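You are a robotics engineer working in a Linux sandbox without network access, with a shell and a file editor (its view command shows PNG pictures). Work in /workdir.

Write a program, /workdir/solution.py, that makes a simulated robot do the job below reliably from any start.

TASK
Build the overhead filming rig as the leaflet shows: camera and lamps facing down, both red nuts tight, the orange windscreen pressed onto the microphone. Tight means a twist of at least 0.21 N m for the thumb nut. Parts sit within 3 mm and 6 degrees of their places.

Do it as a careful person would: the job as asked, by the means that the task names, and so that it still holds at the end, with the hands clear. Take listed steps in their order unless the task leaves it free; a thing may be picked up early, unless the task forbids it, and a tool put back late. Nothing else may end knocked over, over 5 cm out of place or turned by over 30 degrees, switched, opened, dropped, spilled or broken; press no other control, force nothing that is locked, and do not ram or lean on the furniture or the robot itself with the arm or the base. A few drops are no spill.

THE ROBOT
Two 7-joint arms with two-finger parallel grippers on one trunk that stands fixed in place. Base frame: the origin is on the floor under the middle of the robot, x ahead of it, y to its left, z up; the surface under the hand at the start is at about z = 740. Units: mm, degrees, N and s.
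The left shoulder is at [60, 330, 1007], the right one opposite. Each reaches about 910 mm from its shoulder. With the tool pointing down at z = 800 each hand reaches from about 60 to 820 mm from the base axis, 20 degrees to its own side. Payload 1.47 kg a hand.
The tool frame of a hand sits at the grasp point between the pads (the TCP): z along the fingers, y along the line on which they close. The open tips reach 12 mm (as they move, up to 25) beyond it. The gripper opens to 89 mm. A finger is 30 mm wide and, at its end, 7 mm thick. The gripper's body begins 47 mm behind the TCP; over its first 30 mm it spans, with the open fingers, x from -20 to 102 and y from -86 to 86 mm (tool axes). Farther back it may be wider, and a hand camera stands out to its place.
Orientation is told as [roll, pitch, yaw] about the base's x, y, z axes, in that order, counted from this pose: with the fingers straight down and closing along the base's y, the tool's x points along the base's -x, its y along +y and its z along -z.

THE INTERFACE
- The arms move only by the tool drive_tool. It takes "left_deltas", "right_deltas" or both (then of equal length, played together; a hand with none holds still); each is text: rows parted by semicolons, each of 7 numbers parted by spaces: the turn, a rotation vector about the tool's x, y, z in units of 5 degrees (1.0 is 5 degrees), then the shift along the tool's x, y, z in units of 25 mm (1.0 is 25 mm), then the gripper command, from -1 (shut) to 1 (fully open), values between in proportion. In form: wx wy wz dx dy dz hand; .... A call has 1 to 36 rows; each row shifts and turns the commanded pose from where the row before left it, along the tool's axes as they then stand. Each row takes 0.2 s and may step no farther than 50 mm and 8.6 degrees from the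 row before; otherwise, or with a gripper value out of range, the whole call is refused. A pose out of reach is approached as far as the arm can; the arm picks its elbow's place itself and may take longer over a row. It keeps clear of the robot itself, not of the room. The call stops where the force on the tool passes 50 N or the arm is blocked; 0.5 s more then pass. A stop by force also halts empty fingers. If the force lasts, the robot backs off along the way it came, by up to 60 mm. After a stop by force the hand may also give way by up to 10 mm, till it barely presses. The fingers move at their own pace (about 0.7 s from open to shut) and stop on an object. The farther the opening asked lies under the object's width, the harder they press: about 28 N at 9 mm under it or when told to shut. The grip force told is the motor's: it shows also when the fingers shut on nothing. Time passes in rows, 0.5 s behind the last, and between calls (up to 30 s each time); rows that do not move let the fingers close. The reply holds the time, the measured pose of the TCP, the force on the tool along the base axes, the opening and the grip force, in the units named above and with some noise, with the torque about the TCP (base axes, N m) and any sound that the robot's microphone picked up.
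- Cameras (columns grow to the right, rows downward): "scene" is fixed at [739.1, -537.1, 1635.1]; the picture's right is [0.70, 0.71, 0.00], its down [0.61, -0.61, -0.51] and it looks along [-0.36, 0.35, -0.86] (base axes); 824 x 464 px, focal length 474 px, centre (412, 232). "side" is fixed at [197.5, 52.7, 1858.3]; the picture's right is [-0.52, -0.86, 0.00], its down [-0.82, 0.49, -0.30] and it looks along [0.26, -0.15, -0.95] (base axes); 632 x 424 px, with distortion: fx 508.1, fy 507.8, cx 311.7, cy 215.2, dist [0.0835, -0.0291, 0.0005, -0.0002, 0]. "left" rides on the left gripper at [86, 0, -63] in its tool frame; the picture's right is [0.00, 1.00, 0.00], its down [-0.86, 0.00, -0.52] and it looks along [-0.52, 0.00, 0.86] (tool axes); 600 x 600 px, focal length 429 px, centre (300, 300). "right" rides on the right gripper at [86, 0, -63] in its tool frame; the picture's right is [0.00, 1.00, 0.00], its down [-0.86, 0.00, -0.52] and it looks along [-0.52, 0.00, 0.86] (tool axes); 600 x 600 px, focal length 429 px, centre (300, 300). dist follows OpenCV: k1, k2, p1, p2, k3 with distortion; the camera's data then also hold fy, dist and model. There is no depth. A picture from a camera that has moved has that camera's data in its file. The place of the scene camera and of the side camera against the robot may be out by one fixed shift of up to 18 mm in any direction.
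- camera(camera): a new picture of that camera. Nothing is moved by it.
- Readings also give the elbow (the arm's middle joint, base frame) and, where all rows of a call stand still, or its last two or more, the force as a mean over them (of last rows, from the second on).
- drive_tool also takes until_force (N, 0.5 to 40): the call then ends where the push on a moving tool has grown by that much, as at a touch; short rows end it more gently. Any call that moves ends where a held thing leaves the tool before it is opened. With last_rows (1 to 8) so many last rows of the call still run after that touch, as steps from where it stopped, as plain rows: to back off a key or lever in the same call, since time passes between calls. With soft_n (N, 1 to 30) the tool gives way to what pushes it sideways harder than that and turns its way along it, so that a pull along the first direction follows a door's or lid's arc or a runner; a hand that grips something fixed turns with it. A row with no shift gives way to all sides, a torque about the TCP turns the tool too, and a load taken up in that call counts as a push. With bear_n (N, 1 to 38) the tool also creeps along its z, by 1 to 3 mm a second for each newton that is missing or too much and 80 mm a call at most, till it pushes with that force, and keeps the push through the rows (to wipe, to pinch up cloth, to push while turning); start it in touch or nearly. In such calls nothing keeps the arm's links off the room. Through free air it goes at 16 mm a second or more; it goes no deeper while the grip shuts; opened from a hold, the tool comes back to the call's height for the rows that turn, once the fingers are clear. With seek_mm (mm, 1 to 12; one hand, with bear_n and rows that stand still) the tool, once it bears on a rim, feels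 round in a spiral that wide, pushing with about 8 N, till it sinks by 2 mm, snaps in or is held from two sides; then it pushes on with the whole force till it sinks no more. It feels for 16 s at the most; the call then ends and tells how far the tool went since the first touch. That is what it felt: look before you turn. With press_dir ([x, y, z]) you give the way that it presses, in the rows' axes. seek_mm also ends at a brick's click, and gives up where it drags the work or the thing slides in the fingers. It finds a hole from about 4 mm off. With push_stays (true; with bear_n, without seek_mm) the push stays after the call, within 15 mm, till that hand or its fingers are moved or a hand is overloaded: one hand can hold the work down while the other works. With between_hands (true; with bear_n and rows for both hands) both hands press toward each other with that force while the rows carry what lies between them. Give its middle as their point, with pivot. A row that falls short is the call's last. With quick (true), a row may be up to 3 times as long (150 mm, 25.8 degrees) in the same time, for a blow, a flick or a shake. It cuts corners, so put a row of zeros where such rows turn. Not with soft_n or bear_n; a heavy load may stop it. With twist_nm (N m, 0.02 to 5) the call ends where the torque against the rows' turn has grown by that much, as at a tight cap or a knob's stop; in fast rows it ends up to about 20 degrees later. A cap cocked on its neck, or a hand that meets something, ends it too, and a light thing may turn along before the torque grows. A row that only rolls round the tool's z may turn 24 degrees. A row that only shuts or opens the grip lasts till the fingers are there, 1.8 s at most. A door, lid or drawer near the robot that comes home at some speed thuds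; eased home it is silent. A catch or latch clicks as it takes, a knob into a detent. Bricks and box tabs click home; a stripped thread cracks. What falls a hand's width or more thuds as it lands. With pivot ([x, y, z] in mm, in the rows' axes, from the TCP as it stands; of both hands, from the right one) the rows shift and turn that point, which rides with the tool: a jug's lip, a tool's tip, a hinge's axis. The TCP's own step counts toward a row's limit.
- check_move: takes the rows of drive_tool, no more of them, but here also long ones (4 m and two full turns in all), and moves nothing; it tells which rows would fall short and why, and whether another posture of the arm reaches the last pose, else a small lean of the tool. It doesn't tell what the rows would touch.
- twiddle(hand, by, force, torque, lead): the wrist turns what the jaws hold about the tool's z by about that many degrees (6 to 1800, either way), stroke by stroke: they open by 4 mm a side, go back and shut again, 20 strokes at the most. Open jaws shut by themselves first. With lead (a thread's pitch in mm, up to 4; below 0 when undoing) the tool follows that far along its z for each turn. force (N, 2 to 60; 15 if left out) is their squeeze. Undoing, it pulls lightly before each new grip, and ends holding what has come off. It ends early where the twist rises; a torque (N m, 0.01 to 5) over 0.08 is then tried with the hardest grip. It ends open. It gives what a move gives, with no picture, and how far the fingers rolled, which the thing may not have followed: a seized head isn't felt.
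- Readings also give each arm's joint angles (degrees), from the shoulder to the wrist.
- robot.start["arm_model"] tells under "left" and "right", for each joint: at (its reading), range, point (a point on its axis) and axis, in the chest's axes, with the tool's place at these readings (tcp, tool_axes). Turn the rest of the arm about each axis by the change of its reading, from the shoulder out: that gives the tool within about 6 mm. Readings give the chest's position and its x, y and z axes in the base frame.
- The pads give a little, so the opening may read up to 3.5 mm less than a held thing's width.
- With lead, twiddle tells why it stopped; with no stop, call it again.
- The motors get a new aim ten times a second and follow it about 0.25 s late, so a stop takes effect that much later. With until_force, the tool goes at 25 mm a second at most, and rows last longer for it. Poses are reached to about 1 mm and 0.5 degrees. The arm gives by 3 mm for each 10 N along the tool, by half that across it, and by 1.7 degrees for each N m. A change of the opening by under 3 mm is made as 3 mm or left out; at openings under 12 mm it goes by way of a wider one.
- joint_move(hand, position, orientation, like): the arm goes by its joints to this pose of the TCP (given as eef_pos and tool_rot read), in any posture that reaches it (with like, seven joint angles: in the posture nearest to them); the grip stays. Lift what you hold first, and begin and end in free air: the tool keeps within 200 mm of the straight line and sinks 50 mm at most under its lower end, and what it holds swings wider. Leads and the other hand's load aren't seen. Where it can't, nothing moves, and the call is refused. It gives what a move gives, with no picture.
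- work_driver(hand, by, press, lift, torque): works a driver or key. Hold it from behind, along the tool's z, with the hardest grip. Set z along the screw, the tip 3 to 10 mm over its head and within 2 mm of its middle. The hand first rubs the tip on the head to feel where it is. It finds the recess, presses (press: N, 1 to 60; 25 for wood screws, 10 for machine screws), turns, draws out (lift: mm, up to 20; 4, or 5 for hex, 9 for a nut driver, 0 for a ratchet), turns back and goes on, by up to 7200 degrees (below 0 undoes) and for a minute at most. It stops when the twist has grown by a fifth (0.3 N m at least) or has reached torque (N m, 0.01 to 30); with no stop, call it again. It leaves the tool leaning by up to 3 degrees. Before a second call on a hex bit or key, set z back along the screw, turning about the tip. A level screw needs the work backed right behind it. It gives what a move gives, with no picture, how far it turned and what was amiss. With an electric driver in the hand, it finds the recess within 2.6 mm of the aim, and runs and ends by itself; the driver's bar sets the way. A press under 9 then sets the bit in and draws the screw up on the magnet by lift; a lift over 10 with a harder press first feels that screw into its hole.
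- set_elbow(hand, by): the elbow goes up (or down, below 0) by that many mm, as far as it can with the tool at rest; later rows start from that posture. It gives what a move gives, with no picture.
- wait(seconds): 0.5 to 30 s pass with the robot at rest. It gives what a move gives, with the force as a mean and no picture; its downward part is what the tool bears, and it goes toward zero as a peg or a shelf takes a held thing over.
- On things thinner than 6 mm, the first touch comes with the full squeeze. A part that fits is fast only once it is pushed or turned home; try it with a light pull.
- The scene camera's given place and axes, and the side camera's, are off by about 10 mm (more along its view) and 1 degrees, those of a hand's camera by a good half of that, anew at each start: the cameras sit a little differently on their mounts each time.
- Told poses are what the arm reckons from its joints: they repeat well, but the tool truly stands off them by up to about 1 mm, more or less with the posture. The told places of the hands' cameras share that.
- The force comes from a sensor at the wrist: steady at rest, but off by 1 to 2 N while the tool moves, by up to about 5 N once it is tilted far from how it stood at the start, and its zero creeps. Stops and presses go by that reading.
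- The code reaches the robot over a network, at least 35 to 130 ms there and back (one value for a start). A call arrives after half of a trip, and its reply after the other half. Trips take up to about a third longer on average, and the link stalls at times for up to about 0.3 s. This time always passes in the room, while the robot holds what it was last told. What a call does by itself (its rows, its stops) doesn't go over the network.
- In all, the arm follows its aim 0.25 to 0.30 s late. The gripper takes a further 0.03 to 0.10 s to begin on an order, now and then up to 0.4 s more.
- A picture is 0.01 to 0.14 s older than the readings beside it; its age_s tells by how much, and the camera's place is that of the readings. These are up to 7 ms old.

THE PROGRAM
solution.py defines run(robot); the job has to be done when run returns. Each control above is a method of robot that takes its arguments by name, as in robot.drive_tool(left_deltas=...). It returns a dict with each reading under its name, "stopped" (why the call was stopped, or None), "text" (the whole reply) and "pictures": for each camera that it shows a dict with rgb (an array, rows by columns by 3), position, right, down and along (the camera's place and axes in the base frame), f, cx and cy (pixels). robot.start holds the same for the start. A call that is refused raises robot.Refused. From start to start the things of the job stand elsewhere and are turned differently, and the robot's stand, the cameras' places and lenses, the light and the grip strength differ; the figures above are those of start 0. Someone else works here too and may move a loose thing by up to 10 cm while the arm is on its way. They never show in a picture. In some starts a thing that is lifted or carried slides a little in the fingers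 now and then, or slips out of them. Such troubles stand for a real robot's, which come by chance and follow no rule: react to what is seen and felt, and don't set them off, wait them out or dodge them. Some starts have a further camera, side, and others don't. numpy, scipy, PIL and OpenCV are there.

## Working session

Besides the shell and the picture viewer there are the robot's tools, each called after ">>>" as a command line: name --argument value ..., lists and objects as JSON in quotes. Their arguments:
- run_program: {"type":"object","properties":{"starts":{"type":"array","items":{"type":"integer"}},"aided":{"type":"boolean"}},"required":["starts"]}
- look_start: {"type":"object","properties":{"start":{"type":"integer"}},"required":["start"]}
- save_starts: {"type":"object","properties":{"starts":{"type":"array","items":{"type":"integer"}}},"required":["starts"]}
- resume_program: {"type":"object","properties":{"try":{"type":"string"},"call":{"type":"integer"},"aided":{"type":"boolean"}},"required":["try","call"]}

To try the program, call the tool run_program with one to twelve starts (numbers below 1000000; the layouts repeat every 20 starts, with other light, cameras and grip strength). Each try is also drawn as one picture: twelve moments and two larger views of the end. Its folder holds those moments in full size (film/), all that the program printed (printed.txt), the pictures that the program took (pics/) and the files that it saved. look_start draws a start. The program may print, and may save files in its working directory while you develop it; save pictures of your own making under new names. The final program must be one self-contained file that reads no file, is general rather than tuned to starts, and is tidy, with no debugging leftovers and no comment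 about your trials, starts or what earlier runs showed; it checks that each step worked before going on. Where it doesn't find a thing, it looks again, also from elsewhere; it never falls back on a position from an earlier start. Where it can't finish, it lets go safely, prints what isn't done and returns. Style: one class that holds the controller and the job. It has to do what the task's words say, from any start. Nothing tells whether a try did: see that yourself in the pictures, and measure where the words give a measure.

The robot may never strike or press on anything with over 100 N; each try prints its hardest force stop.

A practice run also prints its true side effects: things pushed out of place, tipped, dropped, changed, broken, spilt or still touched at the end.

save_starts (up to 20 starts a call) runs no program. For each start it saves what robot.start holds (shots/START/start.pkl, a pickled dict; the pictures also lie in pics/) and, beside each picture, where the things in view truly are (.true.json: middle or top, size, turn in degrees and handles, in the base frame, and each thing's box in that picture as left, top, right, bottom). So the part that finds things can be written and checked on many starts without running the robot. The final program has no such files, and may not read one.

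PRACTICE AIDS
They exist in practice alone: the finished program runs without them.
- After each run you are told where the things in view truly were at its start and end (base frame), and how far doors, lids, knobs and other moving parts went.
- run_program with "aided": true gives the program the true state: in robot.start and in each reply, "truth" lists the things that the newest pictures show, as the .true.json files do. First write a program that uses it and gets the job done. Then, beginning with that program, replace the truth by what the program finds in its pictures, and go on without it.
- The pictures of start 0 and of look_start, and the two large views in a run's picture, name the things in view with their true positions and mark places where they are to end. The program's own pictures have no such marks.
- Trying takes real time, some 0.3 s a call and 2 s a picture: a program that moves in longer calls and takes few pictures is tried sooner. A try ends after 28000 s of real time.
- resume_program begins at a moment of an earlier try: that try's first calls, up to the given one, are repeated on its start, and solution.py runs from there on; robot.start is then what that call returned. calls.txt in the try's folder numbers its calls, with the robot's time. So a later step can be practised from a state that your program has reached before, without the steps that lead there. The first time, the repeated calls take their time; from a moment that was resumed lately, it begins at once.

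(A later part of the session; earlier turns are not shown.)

```bash
cd /workdir; sed -n 1,420p src/c_job.py
```

```text
# ---------------------------------------------------------------- the job

STOCK = {
    "left": {"frame tray": 1, "bridge": 1, "post": 2, "microphone": 1, "windscreen": 1, "nut": 2},
    "right": {"camera tray": 1, "recorder": 1, "diffuser": 2, "lamp": 2, "camera": 1, "battery": 1},
}
PARTS = {kind: count for stock in STOCK.values() for kind, count in stock.items() if not kind.endswith("tray")}
HOLDERS = {"post": [(85, 110, 4), (20, 110, 4)], "microphone": [(85, 20, 4)]}

# Ways to hold a part: the hand's turn about the part's z, the width there, the fingertips' least height.
GRIPS = {
    "microphone": [(0, 12, 64.5)],
    "recorder": [(0, 20, 22), (90, 60, 22)],
    "windscreen": [(0, 28, 4)],
    "post": [(0, 20, 127)],
    "bridge": [(90, 69, 9), (0, 49, 9)],
    "nut": [(0, 28, 2)],
    "diffuser": [(0, 42, 17)],
    "lamp": [(0, 40, 19)],
    "camera": [(0, 21, 31.5), (90, 43, 31.5)],
    "battery": [(0, 12, 14), (90, 34, 14)],
}

# How deep a part goes into its seat, and the push that takes it home.
FITS = {
    "microphone": (24, 12), "recorder": (16, 12), "windscreen": (17, 20), "post": (32, 12), "bridge": (18, 12),
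    "nut": (10, 5), "diffuser": (16, 12), "lamp": (16, 12), "camera": (13, 12), "battery": (12, 12),
}
PITCH = 1.25
THREAD = 7.5
TWIST = 0.33


class Setback(Exception):
    """A step went wrong in a way that a new attempt may mend."""


def hold(turn, width, lowest, tilt):
    """The tool's pose on an upright part, leaning by tilt about the line on which the fingers close."""
    slope = np.sin(np.radians(tilt))
    aside = min(8.0, 16 * slope)
    tips = tool_pose((0, 0, lowest + (15 - aside) * slope), (0, tilt, turn))
    return Record(pose=tips @ pose((aside, 0, -finger_reach(width))), width=width, opening=width + 12, tilt=tilt)


def pinch(part, turn, tilt, attitude, scene=()):
    """The firmest hold at this turn and tilt that takes a part where it rests and sets it down in attitude, or None."""
    axes = tool_pose((0, 0, 0), (0, tilt, turn))
    ups = [(place @ axes)[2, :3] for place in (part.pose, attitude)]
    if any(x < -0.75 or abs(y) > 0.45 or z > -0.37 for x, y, z in ups):
        return None
    points, middle = apply(inverse(axes), skin(part.shape.solids, 1.5)), apply(inverse(axes), part.shape.middle)
    tips = middle + list(itertools.product(np.arange(-42, 43, 1.5), [0], np.arange(-30, 42, 1.5)))
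    for up in ups:
        tips = tips[tips @ up - np.abs(up) @ (15, 25, 0) > (points @ up).min() + 1]
    points, holds = points[points[:, 1] > 0], []
    for tip in tips:
        (x, y, _), depth = np.abs(points - tip).T, tip[2] - points[:, 2]
        half = y[(x < 16.5) & (depth > -1.5)].max(initial=0)
        patch = points[(x < 14.5) & (depth > 0.5) & (depth < 25) & (y > half - 0.1)] * [1, 0, 1]
        length = np.linalg.norm(np.ptp(patch, axis=0)) if len(patch) else 0
        if length >= 4.5 and 2 * half < OPEN - 12:
            cost = 12 / min(length, 18) + np.linalg.norm(patch.mean(0) - middle) / 25
            holds += [Record(pose=axes @ pose(tip - finger_reach(2 * half) * UP), width=2 * half,
                             opening=2 * half + play, cost=cost + 1 - play / 12) for play in (12, 6)]
    for grasp in sorted(holds, key=lambda option: option.cost):
        fingers = apply(part.pose @ grasp.pose, skin(finger_solids(grasp.opening), 6.0))
        if (room(fingers, scene).min() > 0.5 and room(fingers + 3 * UP, scene).min() > 2
                and distance(body_solids(grasp.width), apply(inverse(grasp.pose), part.shape.surface)).min() > 5):
            return grasp
    return None


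def headroom(model, place, grasp):
    """How far the hand rises from a hold to be clear of the part."""
    fingers = apply(place @ grasp.pose, skin(finger_solids(grasp.width), 30.0))
    return max(45, apply(place, model.surface)[:, 2].max() - fingers[:, 2].min() + 15)


def seat_pose(seat):
    """Where a part belongs: at an offset on one base, or midway between two."""
    if len(seat.bases) == 1:
        return seat.bases[0].pose @ pose(seat.offset)
    first, second = (apply(base.pose, seat.offset) for base in seat.bases)
    return pose((first + second) / 2, (0, 0, np.degrees(np.arctan2(*(second - first)[1::-1]))))


def vantage(eye, target, turn, mount):
    """The tool pose that puts the camera at eye, looking at target."""
    along = unit(target - eye)
    down = unit(np.cross(along, pose(rpy=(0, 0, turn))[:3, 1]))
    camera = pose(eye)
    camera[:3, :3] = np.c_[np.cross(down, along), down, along]
    return camera @ inverse(mount)


class RigBuilder:
    """Moves one hand at a time, keeps a model of the scene and fits the parts in the leaflet's order."""

    def __init__(self, robot):
        self.robot, self.reading = robot, robot.start
        self.arms = {hand: self.describe_arm(hand) for hand in HANDS}
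        self.arm = self.arms["left"]
        self.scene = []
        self.plate = None
        self.held = None
        self.last_seen = np.array([500.0, 0.0, TABLE])

    def describe_arm(self, hand):
        start = self.robot.start
        model = start["arm_model"][hand]
        chest, tool = pose(start["chest position"]), pose(model["tcp"])
        tool[:3, :3] = Rotation.from_matrix(np.transpose(model["tool_axes"])).as_matrix()
        aim = tool_pose(start[f"{hand}_eef_pos"], start[f"{hand}_tool_rot"])
        return Record(hand=hand, side=SIDE[hand], chest=chest, tool=tool, at=np.array(model["at"]),
                      points=np.array(model["point"]), axes=unit(np.array(model["axis"])),
                      shoulder=apply(chest, model["point"][0]), aim=aim, opening=OPEN, grey=np.ones(3),
                      mount=pose(apply(inverse(aim), start["pictures"][hand]["position"]), CAMERA_TURN),
                      rest=tool_pose((370, 400 * SIDE[hand], 1120), (0, 0, 180)))

    # ------------------------------------------------------------ moving

    def call(self, control, **arguments):
        reply = getattr(self.robot, control)(**arguments)
        self.reading = {**self.reading, **reply}
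        if self.held and abs(self.sensed("gripper_width") - self.held.grasp.width) > 4:
            raise Setback(f"the {self.held.kind} slipped in the fingers")
        return reply.get("stopped")

    def sensed(self, name):
        return self.reading[f"{self.arm.hand}_{name}"]

    def tool(self):
        return tool_pose(self.sensed("eef_pos"), self.sensed("tool_rot"))

    def drive(self, path, **options):
        """Plays tool poses as rows, and tells why that stopped, if it did."""
        arm = self.arm
        for first in range(0, len(path), 36):
            rows = []
            for goal in path[first:first + 36]:
                step = inverse(arm.aim) @ goal
                turn = Rotation.from_matrix(step[:3, :3]).as_rotvec(degrees=True)
                rows.append(" ".join(f"{x:.5f}" for x in (*turn / 5, *step[:3, 3] / 25, 2 * arm.opening / OPEN - 1)))
                arm.aim = goal
            stopped = self.call("drive_tool", **{f"{arm.hand}_deltas": "; ".join(rows)}, **options)
            if stopped or options.keys() & {"soft_n", "bear_n"}:
                arm.aim = self.tool()
            if stopped:
                return stopped
        return None

    def move(self, goal, stride=20.0, **options):
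        return self.drive(straight(self.arm.aim, goal, stride), **options)

    def rise(self, height, **options):
        return self.move(shifted(self.arm.aim, height * UP), 12.0, **options)

    def align(self, goal):
        """Comes down to goal in short steps, each making up for the error left by the one before."""
        for height in (6.0, 3.0, 0.0):
            self.arm.aim = self.tool()
            path = straight(self.arm.aim, shifted(goal, height * UP), 12.0, 3.0)
            if self.drive(path + path[-1:] * 2, until_force=10):
                return

    def set_fingers(self, opening):
        self.arm.opening = float(np.clip(opening, 0, OPEN))
        self.drive([self.arm.aim])
        if opening:
            self.arm.aim = self.tool()

    def jump(self, goal):
        """Goes by the joints, which also puts the elbow on top."""
        arm = self.arm
        joints = postures(arm, [arm.aim, goal])[0]
        try:
            stopped = self.call("joint_move", hand=arm.hand, position=goal[:3, 3].tolist(),
                                orientation=tool_angles(goal).tolist(), like=joints[1].tolist())
            arm.aim = self.tool() if stopped else goal
        except self.robot.Refused:
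            stopped = self.drive(sweep(arm, joints))
        if stopped:
            raise Setback("the hand was stopped on its way")

    def clearance(self, arm, tools, opening, load=None, ignored=None):
        """For each tool pose, the room left round the forearm, the hand and the points of its load."""
        scene = [thing for thing in self.scene if thing is not ignored and thing is not self.held]
        joints = linkage(arm, postures(arm, tools)[0])[0]
        clouds = [(np.linspace(joints[:, 3], joints[:, 5], 12, axis=1), 60.0)]
        for cloud, margin in ((skin(finger_solids(opening), 6.0), 0), (skin(body_solids(opening), 14.0), 5), (load, 0)):
            if cloud is not None:
                clouds.append((np.array([apply(tool, cloud) for tool in tools]), margin))
        gaps = []
        for points, margin in clouds:
            gap = room(points.reshape(-1, 3), scene, 40.0 + margin).reshape(len(tools), -1)
            gaps.append(np.minimum(gap, points[..., 2] - TABLE).min(1) - margin)
        return np.min(gaps, 0)

    def ways_out(self, tool):
        """Joint waypoints that lift the hand from a pose and draw the arm in, each with its effort."""
        joints, strain = postures(self.arm, [shifted(tool, rise * UP) for rise in (0, 50, 110, 190, 280)])
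        ways = []
        for level, lifted in enumerate(joints):
            if level == 0 or np.isfinite(strain[level]):
                tucked = np.array([lifted[0], -30, 0, 105, 0, 80, lifted[6]])
                for tuck in (0, 1, 2):
                    way = [joints[0]] + [lifted] * (level > 0) + [lifted + 0.4 * tuck * (tucked - lifted)] * (tuck > 0)
                    ways.append((level + 1.6 * tuck, way))
        return ways

    def route(self, goal):
        """Waypoints of the least roundabout way to goal that keeps well clear of the scene."""
        arm, best = self.arm, (np.inf, None)
        load = apply(self.held.in_hand, self.held.shape.surface[::3]) if self.held else None
        opening = self.sensed("gripper_width")
        ends = np.array([arm.aim, goal])
        at_ends = self.clearance(arm, ends, opening, load)
        pairs = itertools.product(self.ways_out(arm.aim), self.ways_out(goal))
        for (_, out), (_, back) in sorted(pairs, key=lambda pair: pair[0][0] + pair[1][0]):
            path = sweep(arm, out + back[::-1])
            from_ends = np.linalg.norm(path[:, None, :3, 3] - ends[:, :3, 3], axis=2)
            wanted = np.minimum((at_ends - 3 + 0.15 * np.maximum(from_ends - 40, 0)).min(1), 30)
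            shortfall = (wanted - self.clearance(arm, path, opening, load)).max()
            if shortfall < best[0]:
                best = shortfall, out[1:] + back[::-1]
            if shortfall <= 0:
                break
        if best[0] > 15:
            raise Setback("no clear way leads there")
        return list(linkage(arm, np.array(best[1]))[2][:-1]) + [goal]

    def travel(self, goal):
        for waypoint in self.route(goal):
            self.jump(waypoint)

    def park(self):
        if np.linalg.norm((self.arm.aim - self.arm.rest)[:3, 3]) > 5:
            self.travel(self.arm.rest)

    def use(self, hand):
        if hand != self.arm.hand:
            self.park()
            self.arm = self.arms[hand]

    # ------------------------------------------------------------ looking

    def look(self):
        arm = self.arm
        self.call("wait", seconds=0.5)
        self.call("camera", camera=arm.hand)
        picture = self.reading["pictures"][arm.hand]
        axes = np.transpose([picture["right"], picture["down"], picture["along"]])
        tool = pose(self.sensed("eef_pos"))
        tool[:3, :3] = Rotation.from_matrix(axes).as_matrix() @ pose(rpy=CAMERA_TURN)[:3, :3].T
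        image = cv2.GaussianBlur(np.asarray(picture["rgb"], np.float32), (0, 0), 0.7)
        return Record(image=image, field=edge_field(image), tool=tool, camera=tool @ arm.mount,
                      focal=picture["f"], centre=np.array([picture["cx"], picture["cy"]]) - 0.5,
                      width=self.sensed("gripper_width"), grey=arm.grey)

    def look_at(self, target, eye, turn=0.0):
        """A picture of target from eye, or from as near to it as the arm comes with ease."""
        arm, eye, target = self.arm, np.array(eye, float), np.array(target, float)
        out = unit((eye - arm.shoulder) * [1, 1, 0])
        eyes = eye + [shift * out + rise * UP for shift in range(-300, 250, 30) for rise in (0, -40, -80, 60, 140)]
        bearing = np.degrees(np.arctan2(out[1], out[0]))
        tools = [vantage(point, target, bearing + 180 + turn, arm.mount) for point in eyes]
        cost = postures(arm, tools)[1] + np.linalg.norm(eyes - eye, axis=1) / 200
        for thing in self.scene:
            local = inverse(thing.pose)
            cost += 0.7 * hidden(thing.shape.solids, apply(local, target + 25 * UP), apply(local, eyes), 5.0)
        cost[self.clearance(arm, tools, arm.opening) < 25] = np.inf
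        if not np.isfinite(cost.min()):
            raise Setback("no place to look from is in reach")
        self.travel(tools[cost.argmin()])
        return self.look()

    def pictures(self, centre, sights):
        """Pictures for pairs of a target and an eye, given from centre, as far as the arm gets there."""
        views = []
        for target, eye in sights:
            with contextlib.suppress(Setback):
                views.append(self.look_at(centre + target, centre + eye))
        return views if len(views) > 1 else []

    def others(self, thing):
        return [other for other in self.scene if other is not thing]

    def relocate(self, thing, place):
        """Gives a thing a new pose, and with it all that is fitted on it."""
        for rider in self.scene:
            if rider.base is thing:
                self.relocate(rider, place @ inverse(thing.pose) @ rider.pose)
        thing.pose = place

    def track(self, thing, views):
        """Updates a thing's pose from pictures; False if they do not show it about there."""
        others, frame = self.others(thing), pose(thing.pose[:3, 3])
        tipping = {"plate": 0.0, "bridge": 2.0}.get(thing.kind, 0.7)
        spread = np.array([2, 2, 0.7, tipping, tipping, 2.0 * bool(thing.shape.period or lean(thing.pose) > 20)])
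        trials = [make(thing.kind, thing.pose), make(thing.kind, thing.pose)]
        settle(trials[1], views, others, 1.5 * spread, frame)
        for trial in trials:
            refine(trial, views, others, spread, frame)
        scores = [support(trial, views, others) for trial in trials]
        if max(scores) < 0.8 * thing.shape.proof:
            return False
        self.relocate(thing, trials[int(scores[1] > scores[0] + 0.03)].pose)
        return True

    def find_plate(self, view, centre, radius):
        plates = [make("plate", place) for place in candidates(SHAPES["plate"], [view], TABLE + 16, centre, radius, 2)]
        for plate in plates:
            refine(plate, [view], [], [8, 8, 10, 1, 1, 3], plate.pose, (10, 7, 5, 3, 2, 1.5))
        plate = max(plates, key=lambda trial: support(trial, [view], []))
        return plate if support(plate, [view], []) > 0.78 else None

    def search_plate(self):
        for x, y in ((530, 20), (480, 170), (480, -130), (640, 20)):
            view = self.look_at((x + 20, y, TABLE), (x, y + 20, 1230))
            plate = self.find_plate(view, np.array([x, y, TABLE]), 220)
            if plate:
                return plate
        raise Setback("the plate is not in sight")

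    def calibrate(self, height):
        """Finds how the hand's camera sits, from the plate's printed frame and the fingers."""
        arm, centre = self.arm, apply(self.plate.pose, (0, 15, 0))
        out = unit((centre - arm.shoulder) * [1, 1, 0])
        across = np.cross(UP, out)
        stripes = []
        for offset, turn in ((-30 * out + 50 * across, -75), (110 * out, 0), (-30 * out - 50 * across, 75)):
            view = self.look_at(centre, centre + offset + height * UP, turn)
            plate = self.find_plate(view, centre, 40)
            if not plate:
                raise Setback("the plate is no longer where it was")
            edges = seen_edges(view, plate, [])
            stripes.append(sighting(view, plate.pose, edges[edges[:, 6] > 0], 1.5))
        views = [sight.view for sight in stripes]
        mount, place, _ = hand_eye(stripes, [], arm.mount, plate.pose)
        mount = mount_by_fingers(views, pose(mount[:3, 3], CAMERA_TURN))
        for reach in (6, 3, 2):
            fingers = []
            for view in views:
                view.camera, edges = view.tool @ mount, finger_edges(view.width)
                fingers.append(sighting(view, view.tool, np.c_[edges, np.zeros(len(edges))], reach))
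            mount, place, miss = hand_eye(stripes, fingers, mount, place)
        if miss > 0.5 or sum(len(sight.points) for sight in fingers) < 60:
            raise Setback("the pictures of the plate disagree")
        arm.mount, self.plate.pose = mount, place
        field = apply(place, line((-80, 50, 0), (80, 50, 0))[:, :3])
        arm.grey = np.median(lookup(views[0].image, project(views[0], field)), 0) + 1

    def look_around(self, centre):
        side = self.arm.side
        return self.pictures(centre * [1, 1, 0] + TABLE * UP, [
            ((-60, 0, 0), (-110, 0, 460)), ((-10, 30 * side, 0), (-20, 80 * side, 460)),
            ((70, 0, 0), (110, -70 * side, 460))])

    def rough_poses(self, kind, views, centre):
        if kind == "bridge":
            return bridge_poses(views)
        if kind.endswith("tray"):
            return candidates(SHAPES[kind], views, TABLE, centre, 220, 2)
        trays = [thing for thing in self.scene if thing.kind == "frame tray"]
        held_upright = [tray.pose @ pose(holder) for tray in trays for holder in HOLDERS.get(kind, [])]
        return held_upright + candidates(SHAPES[kind], views, TABLE + 4, centre, 240, 6)

    def spot(self, kind, count, views, centre):
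        """Adds up to count upright things of a kind to the scene, the best confirmed first."""
        spread = np.array([8.0, 6, 7, 10, 4, 3]) if kind == "bridge" else STANDING
        trials = [fitted(kind, place, views, self.scene, spread) for place in self.rough_poses(kind, views, centre)]
        ranked = sorted(((support(trial, views, self.scene), trial) for trial in trials), key=lambda entry: -entry[0])
        for score, thing in ranked:
            if count and score > thing.shape.proof and believable(thing, views, self.scene):
                self.scene.append(thing)
                count -= 1

    def missing(self, stock):
        have = [thing.kind for thing in self.scene]
        return {kind: count - have.count(kind) for kind, count in stock.items() if count > have.count(kind)}

    def take_stock(self):
        """Finds the tray on this hand's side of the plate, and the parts on and around it."""
        side, stock = self.arm.side, STOCK[self.arm.hand]
        corners = apply(self.plate.pose, [(x, y, 0) for x in (-150, 150) for y in (-100, 100)])
        centre = np.array([510, side * ((side * corners[:, 1]).max() + 170), TABLE])
        for offset in ((0, 0, 0), (30, 50 * side, 0), (-30, -30 * side, 0)):
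            views = self.look_around(centre + offset)
            if not views:
                continue
            for kind, count in self.missing(stock).items():
                self.spot(kind, count, views, centre)
                centre = next((thing.pose[:3, 3] for thing in self.scene if thing.kind == next(iter(stock))), centre)
            if side < 0 and self.missing({"leaflet": 1}):
                self.scene += leaflet(views, self.scene)
            if not self.missing(stock):
                return

    def survey(self):
        for hand in HANDS:
            self.arm = self.arms[hand]
            self.rise(max(1120 - self.arm.aim[2, 3], 0))
        for hand in reversed(HANDS):
            self.arm = self.arms[hand]
            self.jump(self.arm.rest)
        self.plate = self.search_plate()
        self.scene.append(self.plate)
        for hand in HANDS:
            self.use(hand)
            for height in (340, 310, 380):
                with contextlib.suppress(Setback):
                    self.calibrate(height)
                    break
                self.plate.pose = self.search_plate().pose
            else:
                raise Setback(f"the {hand} camera could not be calibrated")
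            self.take_stock()

    def lose(self, part):
```

```bash
cd /workdir; sed -n 421,803p src/c_job.py
```

```text
        self.scene, self.last_seen = self.others(part), middle_of(part)

    def face(self, place):
        """Changes hands if place lies well on the other side, and opens the fingers out of the camera's way."""
        if self.arm.side * place[1] < -80:
            self.use(HANDS[self.arm.side > 0])
        self.set_fingers(OPEN)

    def examine(self, kind, spot, guesses=()):
        """Looks at a spot closely from four sides, and adds the part to the scene if it lies there."""
        self.face(spot)
        reach = 190 + 1.6 * np.linalg.norm(SHAPES[kind].half)
        eyes = [apply(spin(turn), (0.57 * reach, 0, 0.82 * reach)) for turn in (0, 90, 180, 270)]
        views = self.pictures(spot, [(15 * UP, eye) for eye in eyes])
        part = views and stray_part(kind, views, self.scene, spot, guesses)
        if part:
            self.scene.append(part)
        return bool(part)

    def search(self, kind, home):
        """Looks for a part in its seat, round where it was last seen, then all over the table."""
        by_seat = kind != "bridge" and np.linalg.norm((home[:3, 3] - self.last_seen)[:2]) < 30
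        if by_seat and self.examine(kind, home[:3, 3], [shifted(home, height * UP) for height in (0, 6, 12)]):
            return True
        places = [np.array([x, y, TABLE]) for x in (420, 700) for y in (-380, -130, 130, 380)]
        places.sort(key=lambda place: np.linalg.norm((place - self.last_seen)[:2]))
        for place in [self.last_seen] + places:
            self.face(place)
            views = self.look_around(place)
            if views and kind == "bridge":
                self.spot(kind, 1, views, place)
            elif views:
                any(self.examine(kind, spot) for spot in stray_spots(SHAPES[kind], views, self.scene, place, 3))
            if kind not in self.missing(PARTS):
                return True
        return False

    # ------------------------------------------------------------ choosing holds

    def effort(self, arm, part, places, grasp, lift=0.0):
        """For poses of a part, how hard an arm finds it to hold it there and to rise: infinite if it cannot."""
        tools, lift = np.array(places) @ grasp.pose, max(lift, headroom(part.shape, places[0], grasp))
        slant = np.abs(tools[:, 2, 1])
        cost = postures(arm, tools)[1] + postures(arm, shifted(tools, lift * UP))[1]
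        cost += np.where(slant < 0.5, 8 * slant, np.inf)
        for height, wanted in ((3, 4), (lift / 2, 12), (lift, 15)):
            fit = np.isfinite(cost)
            if fit.any():
                gap = self.clearance(arm, shifted(tools[fit], height * UP), grasp.opening, ignored=part)
                cost[fit] += np.where(gap < 2, np.inf, np.maximum(1 - gap / wanted, 0) ** 2)
        return cost

    def handiest(self, part, place, grasp, lift=0.0):
        """Of the poses that leave a part as it is at place, the one that suits the working arm best."""
        places = alike(part.shape, place)
        return places[self.effort(self.arm, part, places, grasp, lift).argmin()]

    def plan(self, part, home):
        """The hand and the hold with which the part can be both taken and fitted, or None."""
        least, best = np.inf, None
        for tilt in (0, 8, 16, 23, 30, 37, 44):
            for arm, grip in itertools.product(self.arms.values(), GRIPS[part.kind]):
                grasp = hold(*grip, tilt)
                cost = tilt / 25 + (part.kind not in STOCK[arm.hand]) + 0.3 * GRIPS[part.kind].index(grip)
                for place, lift in ((part.pose, 0), (home, FITS[part.kind][0] + 25)):
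                    if cost < least:
                        cost += self.effort(arm, part, alike(part.shape, place), grasp, lift).min()
                if part.kind == "nut" and cost < least:
                    cost += 40 / len(self.stroke(arm, part, home, grasp))
                if cost < least:
                    least, best = cost, Record(hand=arm.hand, grasp=grasp)
        return best

    def free_places(self, part, attitude):
        """Poses of the part, resting in this attitude and facing any way, on the barest spots of trays and plate."""
        model, others = part.shape, self.others(part)
        plane = ground(table_plane(TABLE + 60), others)
        bare = room((plane + 4 * UP).reshape(-1, 3), others).reshape(plane.shape[:2]) > 3.5
        bare &= np.abs(plane[..., 2] - TABLE - 10) < 9.5
        space = 3 * cv2.distanceTransform(bare.astype(np.uint8), cv2.DIST_L2, 5)
        places = []
        while len(places) < 200 and space.max() > 28:
            spot = plane[np.unravel_index(space.argmax(), space.shape)]
            space[np.linalg.norm(plane - spot, axis=2) < 60] = 0
            places += [resting(model, spin(yaw) @ attitude, spot) for yaw in range(0, 360, 20)]
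        return [place for place in places if room(apply(place, model.surface) + 4 * UP, others).min() > 3]

    def plan_move(self, part, attitude, onward):
        """A hand, a hold and a free place that bring a part into this attitude, ready for the onward hold."""
        places = self.free_places(part, attitude)
        if not places or not onward:
            return None
        later = np.min([self.effort(arm, part, places, onward) for arm in self.arms.values()], 0)
        least, best = np.inf, None
        for turn, tilt in itertools.product(range(0, 360, 90), np.arange(-180, 180, 7.5)):
            grasp = pinch(part, turn, tilt, attitude, self.others(part))
            for arm in self.arms.values() if grasp else ():
                cost = later + grasp.cost + self.effort(arm, part, alike(part.shape, part.pose), grasp).min()
                if cost.min() < least:
                    cost[cost < least] += self.effort(arm, part, np.array(places)[cost < least], grasp)
                if cost.min() < least:
                    least, best = cost.min(), Record(hand=arm.hand, grasp=grasp, place=places[cost.argmin()], cost=cost.min())
        return best

    def plan_righting(self, part):
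        """The move that stands a part on a free place, or else lays it down so that the next move can."""
        model, upright = part.shape, np.eye(4)
        part.pose = spun_towards(model, part.pose, np.degrees(np.arctan2(-part.pose[2, 1], -part.pose[2, 0])))
        move = self.plan_move(part, upright, hold(*GRIPS[part.kind][0], 0))
        for turn in range(0, 360, 90) if model.period == 180 else (0,):
            lying = pose(rpy=(0, 90, 0)) @ spin(-turn)
            move = move or self.plan_move(part, lying, pinch(make(part.kind, lying), turn, -30, upright))
        if not move:
            raise Setback(f"no hand can take the {part.kind} where it lies")
        return move

    # ------------------------------------------------------------ handling parts

    def grip(self, part, grasp):
        """Comes down round a part, after a close look at it, and shuts the fingers."""
        part.pose = self.handiest(part, part.pose, grasp)
        lift = headroom(part.shape, part.pose, grasp)
        self.set_fingers(grasp.opening)
        self.travel(shifted(part.pose @ grasp.pose, lift * UP))
        if not self.track(part, [self.look()]):
            self.lose(part)
            raise Setback(f"the {part.kind} is no longer where it was")
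        goal = part.pose @ grasp.pose
        self.move(shifted(goal, (lift - 10) * UP))
        met = self.move(shifted(goal, 6 * UP), 5.0, until_force=8)
        if not met:
            self.align(goal)
            self.set_fingers(0)
        if met or abs(self.sensed("gripper_width") - grasp.width) > 3.5:
            self.set_fingers(max(grasp.opening, self.sensed("gripper_width") + 5))
            self.rise(lift)
            self.lose(part)
            raise Setback(f"the fingers missed the {part.kind}")
        part.in_hand, part.grasp, part.origin = inverse(grasp.pose), Record(**vars(grasp)), part.pose
        self.held = part

    def pick(self, part, grasp):
        self.grip(part, grasp)
        clear = middle_of(part)[2] + 40
        self.rise(40)
        self.check_hold(self.look())
        if middle_of(part)[2] < clear - 4:
            self.rise(clear - middle_of(part)[2])

    def check_hold(self, view):
        """Measures how the part sits between the fingers."""
        part = self.held
        part.pose = held_pose(part.kind, view.tool @ part.in_hand, view, self.others(part))
        part.in_hand = inverse(view.tool) @ part.pose
        part.grasp.pose = inverse(part.in_hand)

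    def release(self):
        part, self.held = self.held, None
        part.pose = self.tool() @ part.in_hand
        self.set_fingers(part.grasp.opening)
        self.rise(headroom(part.shape, part.pose, part.grasp))

    def lower(self, depth):
        """Lowers the held part till it touches, and lets go."""
        self.move(shifted(self.arm.aim, -depth * UP), 2.0, until_force=5)
        self.release()

    def put(self, place):
        """Sets the held part down at place."""
        part = self.held
        self.travel(shifted(place @ part.grasp.pose, 45 * UP))
        self.check_hold(self.look())
        self.move(shifted(place @ part.grasp.pose, 35 * UP))
        self.align(shifted(place @ part.grasp.pose, 4 * UP))
        self.lower(14)

    def right(self, part):
        """Moves a part that no hand can fit as it lies, and looks how it has come to rest."""
        move = self.plan_righting(part)
        self.use(move.hand)
        self.pick(part, move.grasp)
        self.put(move.place)
        self.lose(part)
        self.examine(part.kind, ground(self.last_seen[None], self.scene)[0], [part.pose])

    def recover(self):
        """After a setback: puts back what the fingers still hold, or notes it as lost and frees them."""
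        part, self.held = self.held, None
        self.call("wait", seconds=1.0)
        self.arm.aim, width = self.tool(), self.sensed("gripper_width")
        if part and width > 5:
            self.held, part.grasp.width, part.grasp.opening = part, width, width + 12
            self.put(part.origin)
        elif self.arm.opening == 0:
            self.set_fingers(width + 12)
            self.rise(45, until_force=15)
            if part:
                part.pose = shifted(self.tool() @ part.in_hand, -45 * UP)
                self.lose(part)

    # ------------------------------------------------------------ fitting parts

    def bring(self, seat):
        """Carries the held part over its seat, measures both, and gives the part's pose when home."""
        part, lift = self.held, FITS[self.held.kind][0] + 28
        turn = inverse(seat_pose(seat)) @ self.handiest(part, seat_pose(seat), part.grasp, lift)
        home = seat_pose(seat) @ turn @ part.grasp.pose
        self.travel(shifted(home, lift * UP - 25 * unit(home[:3, 0] * [1, 1, 0])))
        view = self.look()
        self.check_hold(view)
        if not self.track(self.plate, [view]):
            self.relocate(self.plate, self.search_plate().pose)
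            raise Setback("the plate is no longer where it was")
        for base in seat.bases:
            if base is not self.plate:
                self.track(base, [view])
        return seat_pose(seat) @ turn

    def shortfall(self, goal):
        """How far the held part stands above where it should stop."""
        return (self.tool() @ self.held.in_hand)[2, 3] - goal[2, 3] - THREAD * (self.held.kind == "nut")

    def insert(self, seat):
        """Puts the held part into its seat, feeling round for it if it lands on the rim."""
        part = self.held
        depth, push = FITS[part.kind]
        entered = 2 if part.kind == "nut" else depth - 7
        for reach in (4, 6, 8):
            goal = self.bring(seat)
            home = goal @ part.grasp.pose
            self.align(shifted(home, (depth + 3) * UP))
            self.move(shifted(home, -6 * UP), 3.0, until_force=push, soft_n=3)
            if self.shortfall(goal) > 2:
                self.check_hold(self.look())
            if self.shortfall(goal) > min(entered, 4):
                self.drive([self.arm.aim] * 8, bear_n=max(push, 9), seek_mm=reach, press_dir=(-home[2, :3]).tolist())
            if self.shortfall(goal) <= entered:
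                return
            self.rise(depth + 28 - self.shortfall(goal), soft_n=5)
        raise Setback(f"the {part.kind} does not go into its seat")

    def stroke(self, arm, nut, place, grasp):
        """The run of clockwise turns round a nut, in degrees, that the arm passes with ease."""
        turns = np.arange(0, 360, 8)
        tools = [place @ spin(-turn) @ grasp.pose for turn in turns]
        easy = (postures(arm, tools)[1] < 1.2) & (self.clearance(arm, tools, grasp.width + 10, ignored=nut) > 1)
        runs = itertools.groupby(zip(np.r_[turns - 360, turns], np.tile(easy, 2)), key=lambda entry: entry[1])
        runs = [[turn for turn, _ in run] for good, run in runs if good]
        return max(runs, key=lambda run: (0 in run, len(run)), default=[0])

    def tighten(self, seat):
        """Screws the held nut down stroke by stroke, until two slow turns in a row meet the full twist."""
        nut, self.held = self.held, None
        place, floor = self.tool() @ nut.in_hand, seat_pose(seat)[2, 3]
        nut.pose, grasp = pose(place[:3, 3], (0, 0, heading(place))), hold(*GRIPS["nut"][0], nut.grasp.tilt)
        turns = np.array(self.stroke(self.arm, nut, nut.pose, grasp))

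        def at(turn):
            return nut.pose @ spin(-turn) @ grasp.pose

        self.drive([nut.pose @ spin(-turn) @ inverse(nut.pose) @ self.arm.aim for turn in turns[turns > 0]],
                   twist_nm=0.15)
        turned, pace, stops, twist = max(turns[-1], 0), 8 if grasp.tilt else 24, 0, TWIST
        for _ in range(int(4500 / max(np.ptp(turns), 60))):
            self.set_fingers(grasp.width + 10)
            nut.pose[2, 3] = max(place[2, 3] - PITCH * turned / 360, floor)
            now = wrap(-heading(inverse(nut.pose) @ self.arm.aim @ inverse(grasp.pose)) - turns.mean()) + turns.mean()
            back = np.linspace(now, turns[0], int(abs(now - turns[0]) / pace) + 2)
            self.drive(straight(self.arm.aim, at(now), 20.0) + [at(turn) for turn in back[1:]])
            if np.linalg.norm((self.tool() - self.arm.aim)[:3, 3]) > 1.0:
                self.arm.aim = self.tool()
                self.move(at(turns[0]))
            self.set_fingers(0)
            if abs(self.sensed("gripper_width") - grasp.width) > 3.5:
                raise Setback("the fingers missed the nut on its stud")
            ahead = np.arange(turns[0], turns[-1] + 1, 2 if stops else pace)[1:37]
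            stopped = self.drive([at(turn) for turn in ahead], twist_nm=twist if stops else 0.15)
            turned += 0 if stopped else ahead[-1] - turns[0]
            twist = max(twist - 0.02, 0.25) if stops and not stopped else twist
            stops = stops + 1 if stopped else 0
            if stops == 3:
                nut.in_hand, nut.grasp, self.held = inverse(grasp.pose), grasp, nut
                return
        raise Setback("the nut does not get tight")

    def height_in_seat(self, part, seat):
        """Looks how far a released part stands above its seat."""
        view, others, home = self.look(), self.others(part), seat_pose(seat)
        home = spun_towards(part.shape, home, heading(inverse(home) @ part.pose))
        trials = [make(part.kind, shifted(home, height * UP)) for height in (0, 2, 5, 9)]
        spread = np.array([0.6, 0.6, 2, 0.5, 0.5, 1 if part.shape.period else 0])
        for trial in trials:
            settle(trial, [view], others, spread, home)
            refine(trial, [view], others, spread, home)
        scores = [support(trial, [view], others) - 0.02 * rank for rank, trial in enumerate(trials)]
        if max(scores) < 0.7 * part.shape.proof:
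            self.lose(part)
            raise Setback(f"the {part.kind} did not stay in its seat")
        part.pose = trials[np.argmax(scores)].pose
        return part.pose[2, 3] - home[2, 3]

    def advance(self, part, seat):
        """Rights a part, or fits it, or presses it home if it is in its seat already; True once it is home."""
        home, (depth, push) = seat_pose(seat), FITS[part.kind]
        *aside, above = (part.pose - home)[:3, 3]
        seated = np.hypot(*aside) < 4 and abs(above) < depth and apart(part.shape, home, part.pose) < 10
        plan = self.plan(part, home)
        if not plan and seated:
            raise Setback(f"no hand reaches the {part.kind} in its seat")
        if not plan:
            self.right(part)
            return False
        self.use(plan.hand)
        if seated:
            self.grip(part, plan.grasp)
            self.move(shifted(self.arm.aim, -(depth + 6) * UP), 3.0, until_force=push + 6, soft_n=3)
        else:
            self.pick(part, plan.grasp)
            self.insert(seat)
        if part.kind == "nut":
            self.tighten(seat)
        self.release()
        return self.height_in_seat(part, seat) < (3.0 if seated or part.kind == "nut" else 2.0)

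    def fit(self, kind, bases, offset):
        """Fits a part of this kind at an offset on its bases, whatever befalls it on the way."""
        seat, upset = Record(bases=bases, offset=offset), False
        for _ in range(12):
            try:
                if upset:
                    self.recover()
                    upset = False
                if kind in self.missing(PARTS) and not self.search(kind, seat_pose(seat)):
                    break
                loose = [thing for thing in self.scene if thing.kind == kind and thing.base is None]
                part = min(loose, key=lambda thing: np.linalg.norm((thing.pose - seat_pose(seat))[:3, 3]))
                if self.advance(part, seat):
                    part.base = bases[0]
                    return part
            except (Setback, self.robot.Refused) as setback:
                print(f"Trying again, as {setback}.")
                upset = True
        raise Setback(f"the {kind} could not be {'found' if kind in self.missing(PARTS) else 'fitted'}")

    def far_first(self, base, offsets):
        return sorted(offsets, key=lambda offset: -apply(base.pose, offset)[0])

    def build(self):
        plate = self.plate
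        microphone = self.fit("microphone", [plate], (100, -70, 0))
        self.fit("recorder", [plate], (-95, -70, 0))
        self.fit("windscreen", [microphone], (0, 0, 63))
        posts = [self.fit("post", [plate], at) for at in self.far_first(plate, [(125, 25, 0), (-125, 25, 0)])]
        bridge = self.fit("bridge", posts, (0, 0, 160))
        for at in self.far_first(bridge, [(125, 0, 8), (-125, 0, 8)]):
            self.fit("nut", [bridge], at)
        diffusers = [self.fit("diffuser", [bridge], at) for at in self.far_first(bridge, [(70, 0, -8), (-70, 0, -8)])]
        for diffuser in diffusers:
            self.fit("lamp", [diffuser], (0, 0, 9))
        camera = self.fit("camera", [bridge], (0, 0, -4))
        self.fit("battery", [camera], (0, 0, 30))

    def withdraw(self):
        """Sets down whatever is still held and takes the hand out of the way."""
        for step in (self.recover, lambda: self.held and self.lower(self.arm.aim[2, 3] - TABLE), self.park):
            with contextlib.suppress(Setback, self.robot.Refused):
                step()

    def work(self):
        try:
            self.survey()
            self.build()
            print("The rig is built.")
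        except (Setback, self.robot.Refused) as setback:
            done = [thing.kind for thing in self.scene if thing.base]
            left = [f"{count - done.count(kind)} x {kind}" for kind, count in PARTS.items() if count > done.count(kind)]
            print(f"Stopped, as {setback}. Not fitted: {', '.join(left)}.")
        finally:
            self.withdraw()


def run(robot):
    RigBuilder(robot).work()
```

```bash
cd /workdir; cat dev/wrap.py dev/e1.py dev/e5.py dev/mk.py; cat dev/ls dev/lg dev/cl
```

```text
# ================================================================ development wrapper
import pickle, time, base64, zlib, traceback
np.set_printoptions(precision=1, suppress=True, linewidth=200)
def log(*a):
    with open('log.txt', 'a') as f: print(*a, file=f)
def brief(P): return f"{P[:3,3]} {Rotation.from_matrix(P[:3,:3]).as_euler('xyz',degrees=True)}"
def delta(A,B):
    D=inverse(A)@B; return f"d{D[:3,3]} r{Rotation.from_matrix(D[:3,:3]).as_rotvec(degrees=True)}"
_support = support
SCORES=[]
def support(thing, views, scene):
    s=_support(thing, views, scene); SCORES.append(round(float(s),2)); return s
def slim(things): return [(t.kind,t.pose.copy()) for t in things if t.kind in SHAPES]
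class Dev(RigBuilder):
    import random; rng=random.Random(0); n=0; pics=0; t_pick=0; last_short=None
    def call(self, control, **a):
        try: r=super().call(control, **a)
        except self.robot.Refused as e: log('REFUSED',control,e); raise
        except Setback as e: self.n+=1; self.note(control,a); log('DROP',e,'held for',round(self.reading['time']-self.t_pick,1),'s'); raise
        self.n+=1
        if not(control=='camera' or a=={'seconds':.5}): self.note(control,a)
        return r
    def pick(self,part,grasp):
        self.t_pick=self.reading['time']; return super().pick(part,grasp)
    def set_fingers(self,w):
        super().set_fingers(w)
        if w==0: self.t_pick=self.reading['time']
    def release(self,*a):
        log('held',round(self.reading['time']-self.t_pick,1),'s'); return super().release(*a)
    def note(self,control,a):
        l=self.reading; h=self.arm.hand
        o={k:v for k,v in a.items() if not k.endswith('deltas') and k not in('hand','like','position','orientation')}
        rows=sum(v.count(';')+1 for k,v in a.items() if k.endswith('deltas'))
        extra=''
        known=('left_','right_','chest','time:','left joints allow','right joints allow'); text=[t for t in l['text'].split('\n') if t and not t.startswith(known)]
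        log(f"  #{self.n} t{l['time']} {h[0]} {control[:5]}{rows or ''} {o or ''} p{l[h+'_eef_pos']} {l[h+'_tool_rot']} e{self.tool()[:3,3]-(a.get('position') or self.arm.aim[:3,3])} F{l[h+'_contact_force']} T{l[h+'_ft_torque']} w{l[h+'_gripper_width']} J{[int(j) for j in l[h+'_joint angles']]}", *text)
    def look(self):
        v=super().look(); v.n=self.n
        ok,jpg=cv2.imencode('.png',self.reading['pictures'][self.arm.hand]['rgb'])
        pickle.dump(dict(png=jpg,view={k:x for k,x in vars(v).items() if k not in('image','field')},scene=slim(self.scene),held=self.held and (self.held.kind,self.held.in_hand),truth=self.reading.get('truth')),open(f'view_{self.n:04d}.pkl','wb'))
        log(f'  #{self.n} picture'); return v
    def track(self, thing, views, *a, **k):
        b=thing.pose; SCORES.clear(); r=super().track(thing, views, *a, **k); log('track',thing.kind,r,SCORES,brief(thing.pose),'moved',thing.pose[:3,3]-b[:3,3],delta(b,thing.pose).split(' r')[1],self.err(thing)); return r
    def err(self,thing):
        T=[t for t in self.reading.get('truth') or [] if thing.kind.split()[-1] in t['name'].split()[-1]]
        if not T: return ''
        c=apply(thing.pose,thing.shape.middle); t=min(T,key=lambda t:np.linalg.norm(c-t['centre'])); return f"vs truth {c-t['centre']} tilt {lean(thing.pose):.0f}/{t['tilt']}"
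    def check_hold(self, view):
        b=self.held.in_hand; SCORES.clear(); r=super().check_hold(view); log('hold',self.held.kind,SCORES[0],max(SCORES),delta(b,self.held.in_hand),self.err(self.held)); return r
    def spot(self,kind,count,views,centre,*a):
        n=len(self.scene); SCORES.clear(); t=time.process_time(); r=super().spot(kind,count,views,centre,*a); log('spot',kind,SCORES,[brief(t.pose) for t in self.scene[n:]],f'{time.process_time()-t:.1f}s'); return r
    def calibrate(self,h):
        b=self.arm.mount; super().calibrate(h); log('mount',delta(b,self.arm.mount),'plate',brief(self.plate.pose))
    def plan(self,part,seat):
        t=time.process_time(); r=super().plan(part,seat); log('PLAN',part.kind,r and (r.hand,'w',r.grasp.width,'tilt',r.grasp.tilt),f'{time.process_time()-t:.1f}s'); return r
    def plan_righting(self,part):
        t=time.process_time(); m=super().plan_righting(part); sg=lambda T: np.sign(T[2,0])*(180-lean(T))
        log(f"RIGHT {part.kind} {m.hand[0]} w{m.grasp.width:.0f}/{m.grasp.opening:.0f} g{m.grasp.cost:.1f} c{m.cost:.1f} {sg(part.pose@m.grasp.pose):.0f}>{sg(m.place@m.grasp.pose):.0f} lean {lean(part.pose):.0f}>{lean(m.place):.0f} at {m.place[:3,3]} {time.process_time()-t:.0f}s"); return m
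    def examine(self,kind,spot,guesses=()):
        t=time.process_time(); n=self.n; SCORES.clear(); r=super().examine(kind,spot,guesses)
        pickle.dump(dict(kind=kind,spot=spot,guesses=list(guesses),first=n,last=self.n,found=r and self.scene[-1].pose,truth=self.reading.get('truth')),open(f'exam_{self.n:04d}.pkl','wb'))
        log('EXAM',self.n,kind,spot,r,SCORES[-2:],self.err(self.scene[-1]) if r else '',f'{time.process_time()-t:.0f}s'); return r
    def route(self,goal):
        t=time.process_time(); r=super().route(goal); t=time.process_time()-t
        if t>1.5: log(f'route {len(r)} rows {t:.1f}s')
        return r
    def shortfall(self,*a):
        r=super().shortfall(*a)
        if r!=self.last_short: log('SHORT',self.held.kind,round(r,1))
        self.last_short=r; return r
    def height_in_seat(self,part,seat):
        SCORES.clear(); r=super().height_in_seat(part,seat); log('SEAT',part.kind,r and round(r,1),SCORES,self.err(part)); return r
    def search(self,kind,home):
        self.call('camera',camera='scene'); log('LIES',kind,'last seen',self.last_seen,[(t['centre'],t['tilt']) for t in self.reading.get('truth') or [] if t['name'].endswith(kind)])
        return super().search(kind,home)
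    def advance(self,*a):
        try: return super().advance(*a)
        except Setback as e: log('SETBACK',e); raise
    chance=0; tossed=False
    def bring(self,seat):
        if not self.tossed and self.rng.random()<self.chance*(.5 if self.held.kind=='bridge' else 1): self.tossed=True; self.toss(seat)
        return super().bring(seat)
    def toss(self,seat):
        part,arm=self.held,self.arm; lift=FITS[part.kind][0]+28
        way=[arm.aim]+self.route(shifted(self.handiest(part,seat_pose(seat),part.grasp,lift)@part.grasp.pose,lift*UP)); path=sweep(arm,postures(arm,way)[0])
        dist=np.r_[0,np.cumsum(np.linalg.norm(np.diff(path[:,:3,3],axis=0),axis=1))]
        k=int(np.clip(np.searchsorted(dist,self.rng.uniform(-.2,1)*dist[-1]),2,len(path)-3))
        self.drive(path[:k-2]); self.held=None; rows=[]
        for i,g in enumerate(path[k-2:k+3]):
            st=inverse(arm.aim)@g; arm.aim=g
            if i==1: arm.opening=min(part.grasp.width+14,89)
            rows.append(" ".join(f"{x:.5f}" for x in (*Rotation.from_matrix(st[:3,:3]).as_rotvec(degrees=True)/5,*st[:3,3]/25,2*arm.opening/OPEN-1)))
        self.call('drive_tool',**{f'{arm.hand}_deltas':'; '.join(rows)}); arm.aim=self.tool(); self.call('wait',seconds=1); self.set_fingers(0)
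        self.held=part; log('TOSS',part.kind,path[k][:3,3]); self.save('toss'); self.call('wait',seconds=.5)
    def fit(self,kind,*a):
        self.tossed=False; r=super().fit(kind,*a); self.save(kind); return r
    def save(self,name=None):
        state={k:v for k,v in vars(self).items() if k not in('robot','reading')}
        state['reading']={k:v for k,v in self.reading.items() if k not in('pictures','arm_model')}
        pickle.dump(state,open(f'state_{self.n:04d}.pkl','wb')); log('== checkpoint',self.n,name or '')
    def restore(self,blob):
        vars(self).update(pickle.loads(zlib.decompress(base64.b64decode(blob))))
        for t in self.scene:
            if t.kind in SHAPES: t.shape=SHAPES[t.kind]
        if 'left_eef_pos' not in self.reading: self.call('wait',seconds=0.5)
    def all(self,kind): return [t for t in self.scene if t.kind==kind]
def experiment(d):
    d.work(); log('END')
def experiment(d):
    d.rng=d.random.Random(int(d.reading['left_eef_pos'][0]*10)+SEED); d.chance=0.55
    d.work(); log('END')
SEED=0
#!/usr/bin/env python3
"""mk.py EXPERIMENT [run call] -> solution.py ;  mk.py final"""
import sys,glob,pickle,zlib,base64
src='\n\n'.join(open(f).read() for f in sorted(glob.glob('/workdir/src/*.py')))
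if sys.argv[1]!='final':
    blob=None
    if len(sys.argv)>2:
        st=pickle.load(open(glob.glob(f'/workdir/runs/{sys.argv[2]}*/state_{int(sys.argv[3]):04d}.pkl')[0],'rb'))
        for t in st['scene']:
            if t.kind!='leaflet': t.shape=None
        blob=base64.b64encode(zlib.compress(pickle.dumps(st))).decode()
    src+=open('/workdir/dev/wrap.py').read()+f'\nSTATE={blob!r}\n'+open(f'/workdir/dev/{sys.argv[1]}.py').read()
    src+='''
def run(robot):
    if STATE:
        d=Dev.__new__(Dev); d.robot=robot; d.reading=robot.start; d.restore(STATE)
    else: d=Dev(robot)
    try: experiment(d)
    except Exception: log(traceback.format_exc()); print('EXC',traceback.format_exc().splitlines()[-1])
'''
open('/workdir/solution.py','w').write(src); compile(src,'s','exec')
#!/bin/bash
# ls [run-prefix] : log without the plain call lines
/workdir/dev/lg $1 | grep -vE '^  #' | cut -c1-${2:-200}
#!/bin/bash
# lg [run-prefix] : log of the newest (or given) run
d=$(ls -d /workdir/runs/${1}* | tail -1); cat $d/log.txt
#!/bin/bash
# cl run from to : compact call lines
/workdir/dev/lg $1 | awk -v a=$2 -v b=$3 '/^  #/{n=substr($1,2)+0} n>=a&&n<=b' | sed -E "s/ t[0-9.]+ / /; s/\{'press_dir[^}]*//; s/'press_dir[^]]*\]//; s/, /,/g; s/ +/ /g; s/ J\[[^]]*\]//; s/stopped in row/STOP/; s/\((left|right) hand\)//" | cut -c1-${4:-170}
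```

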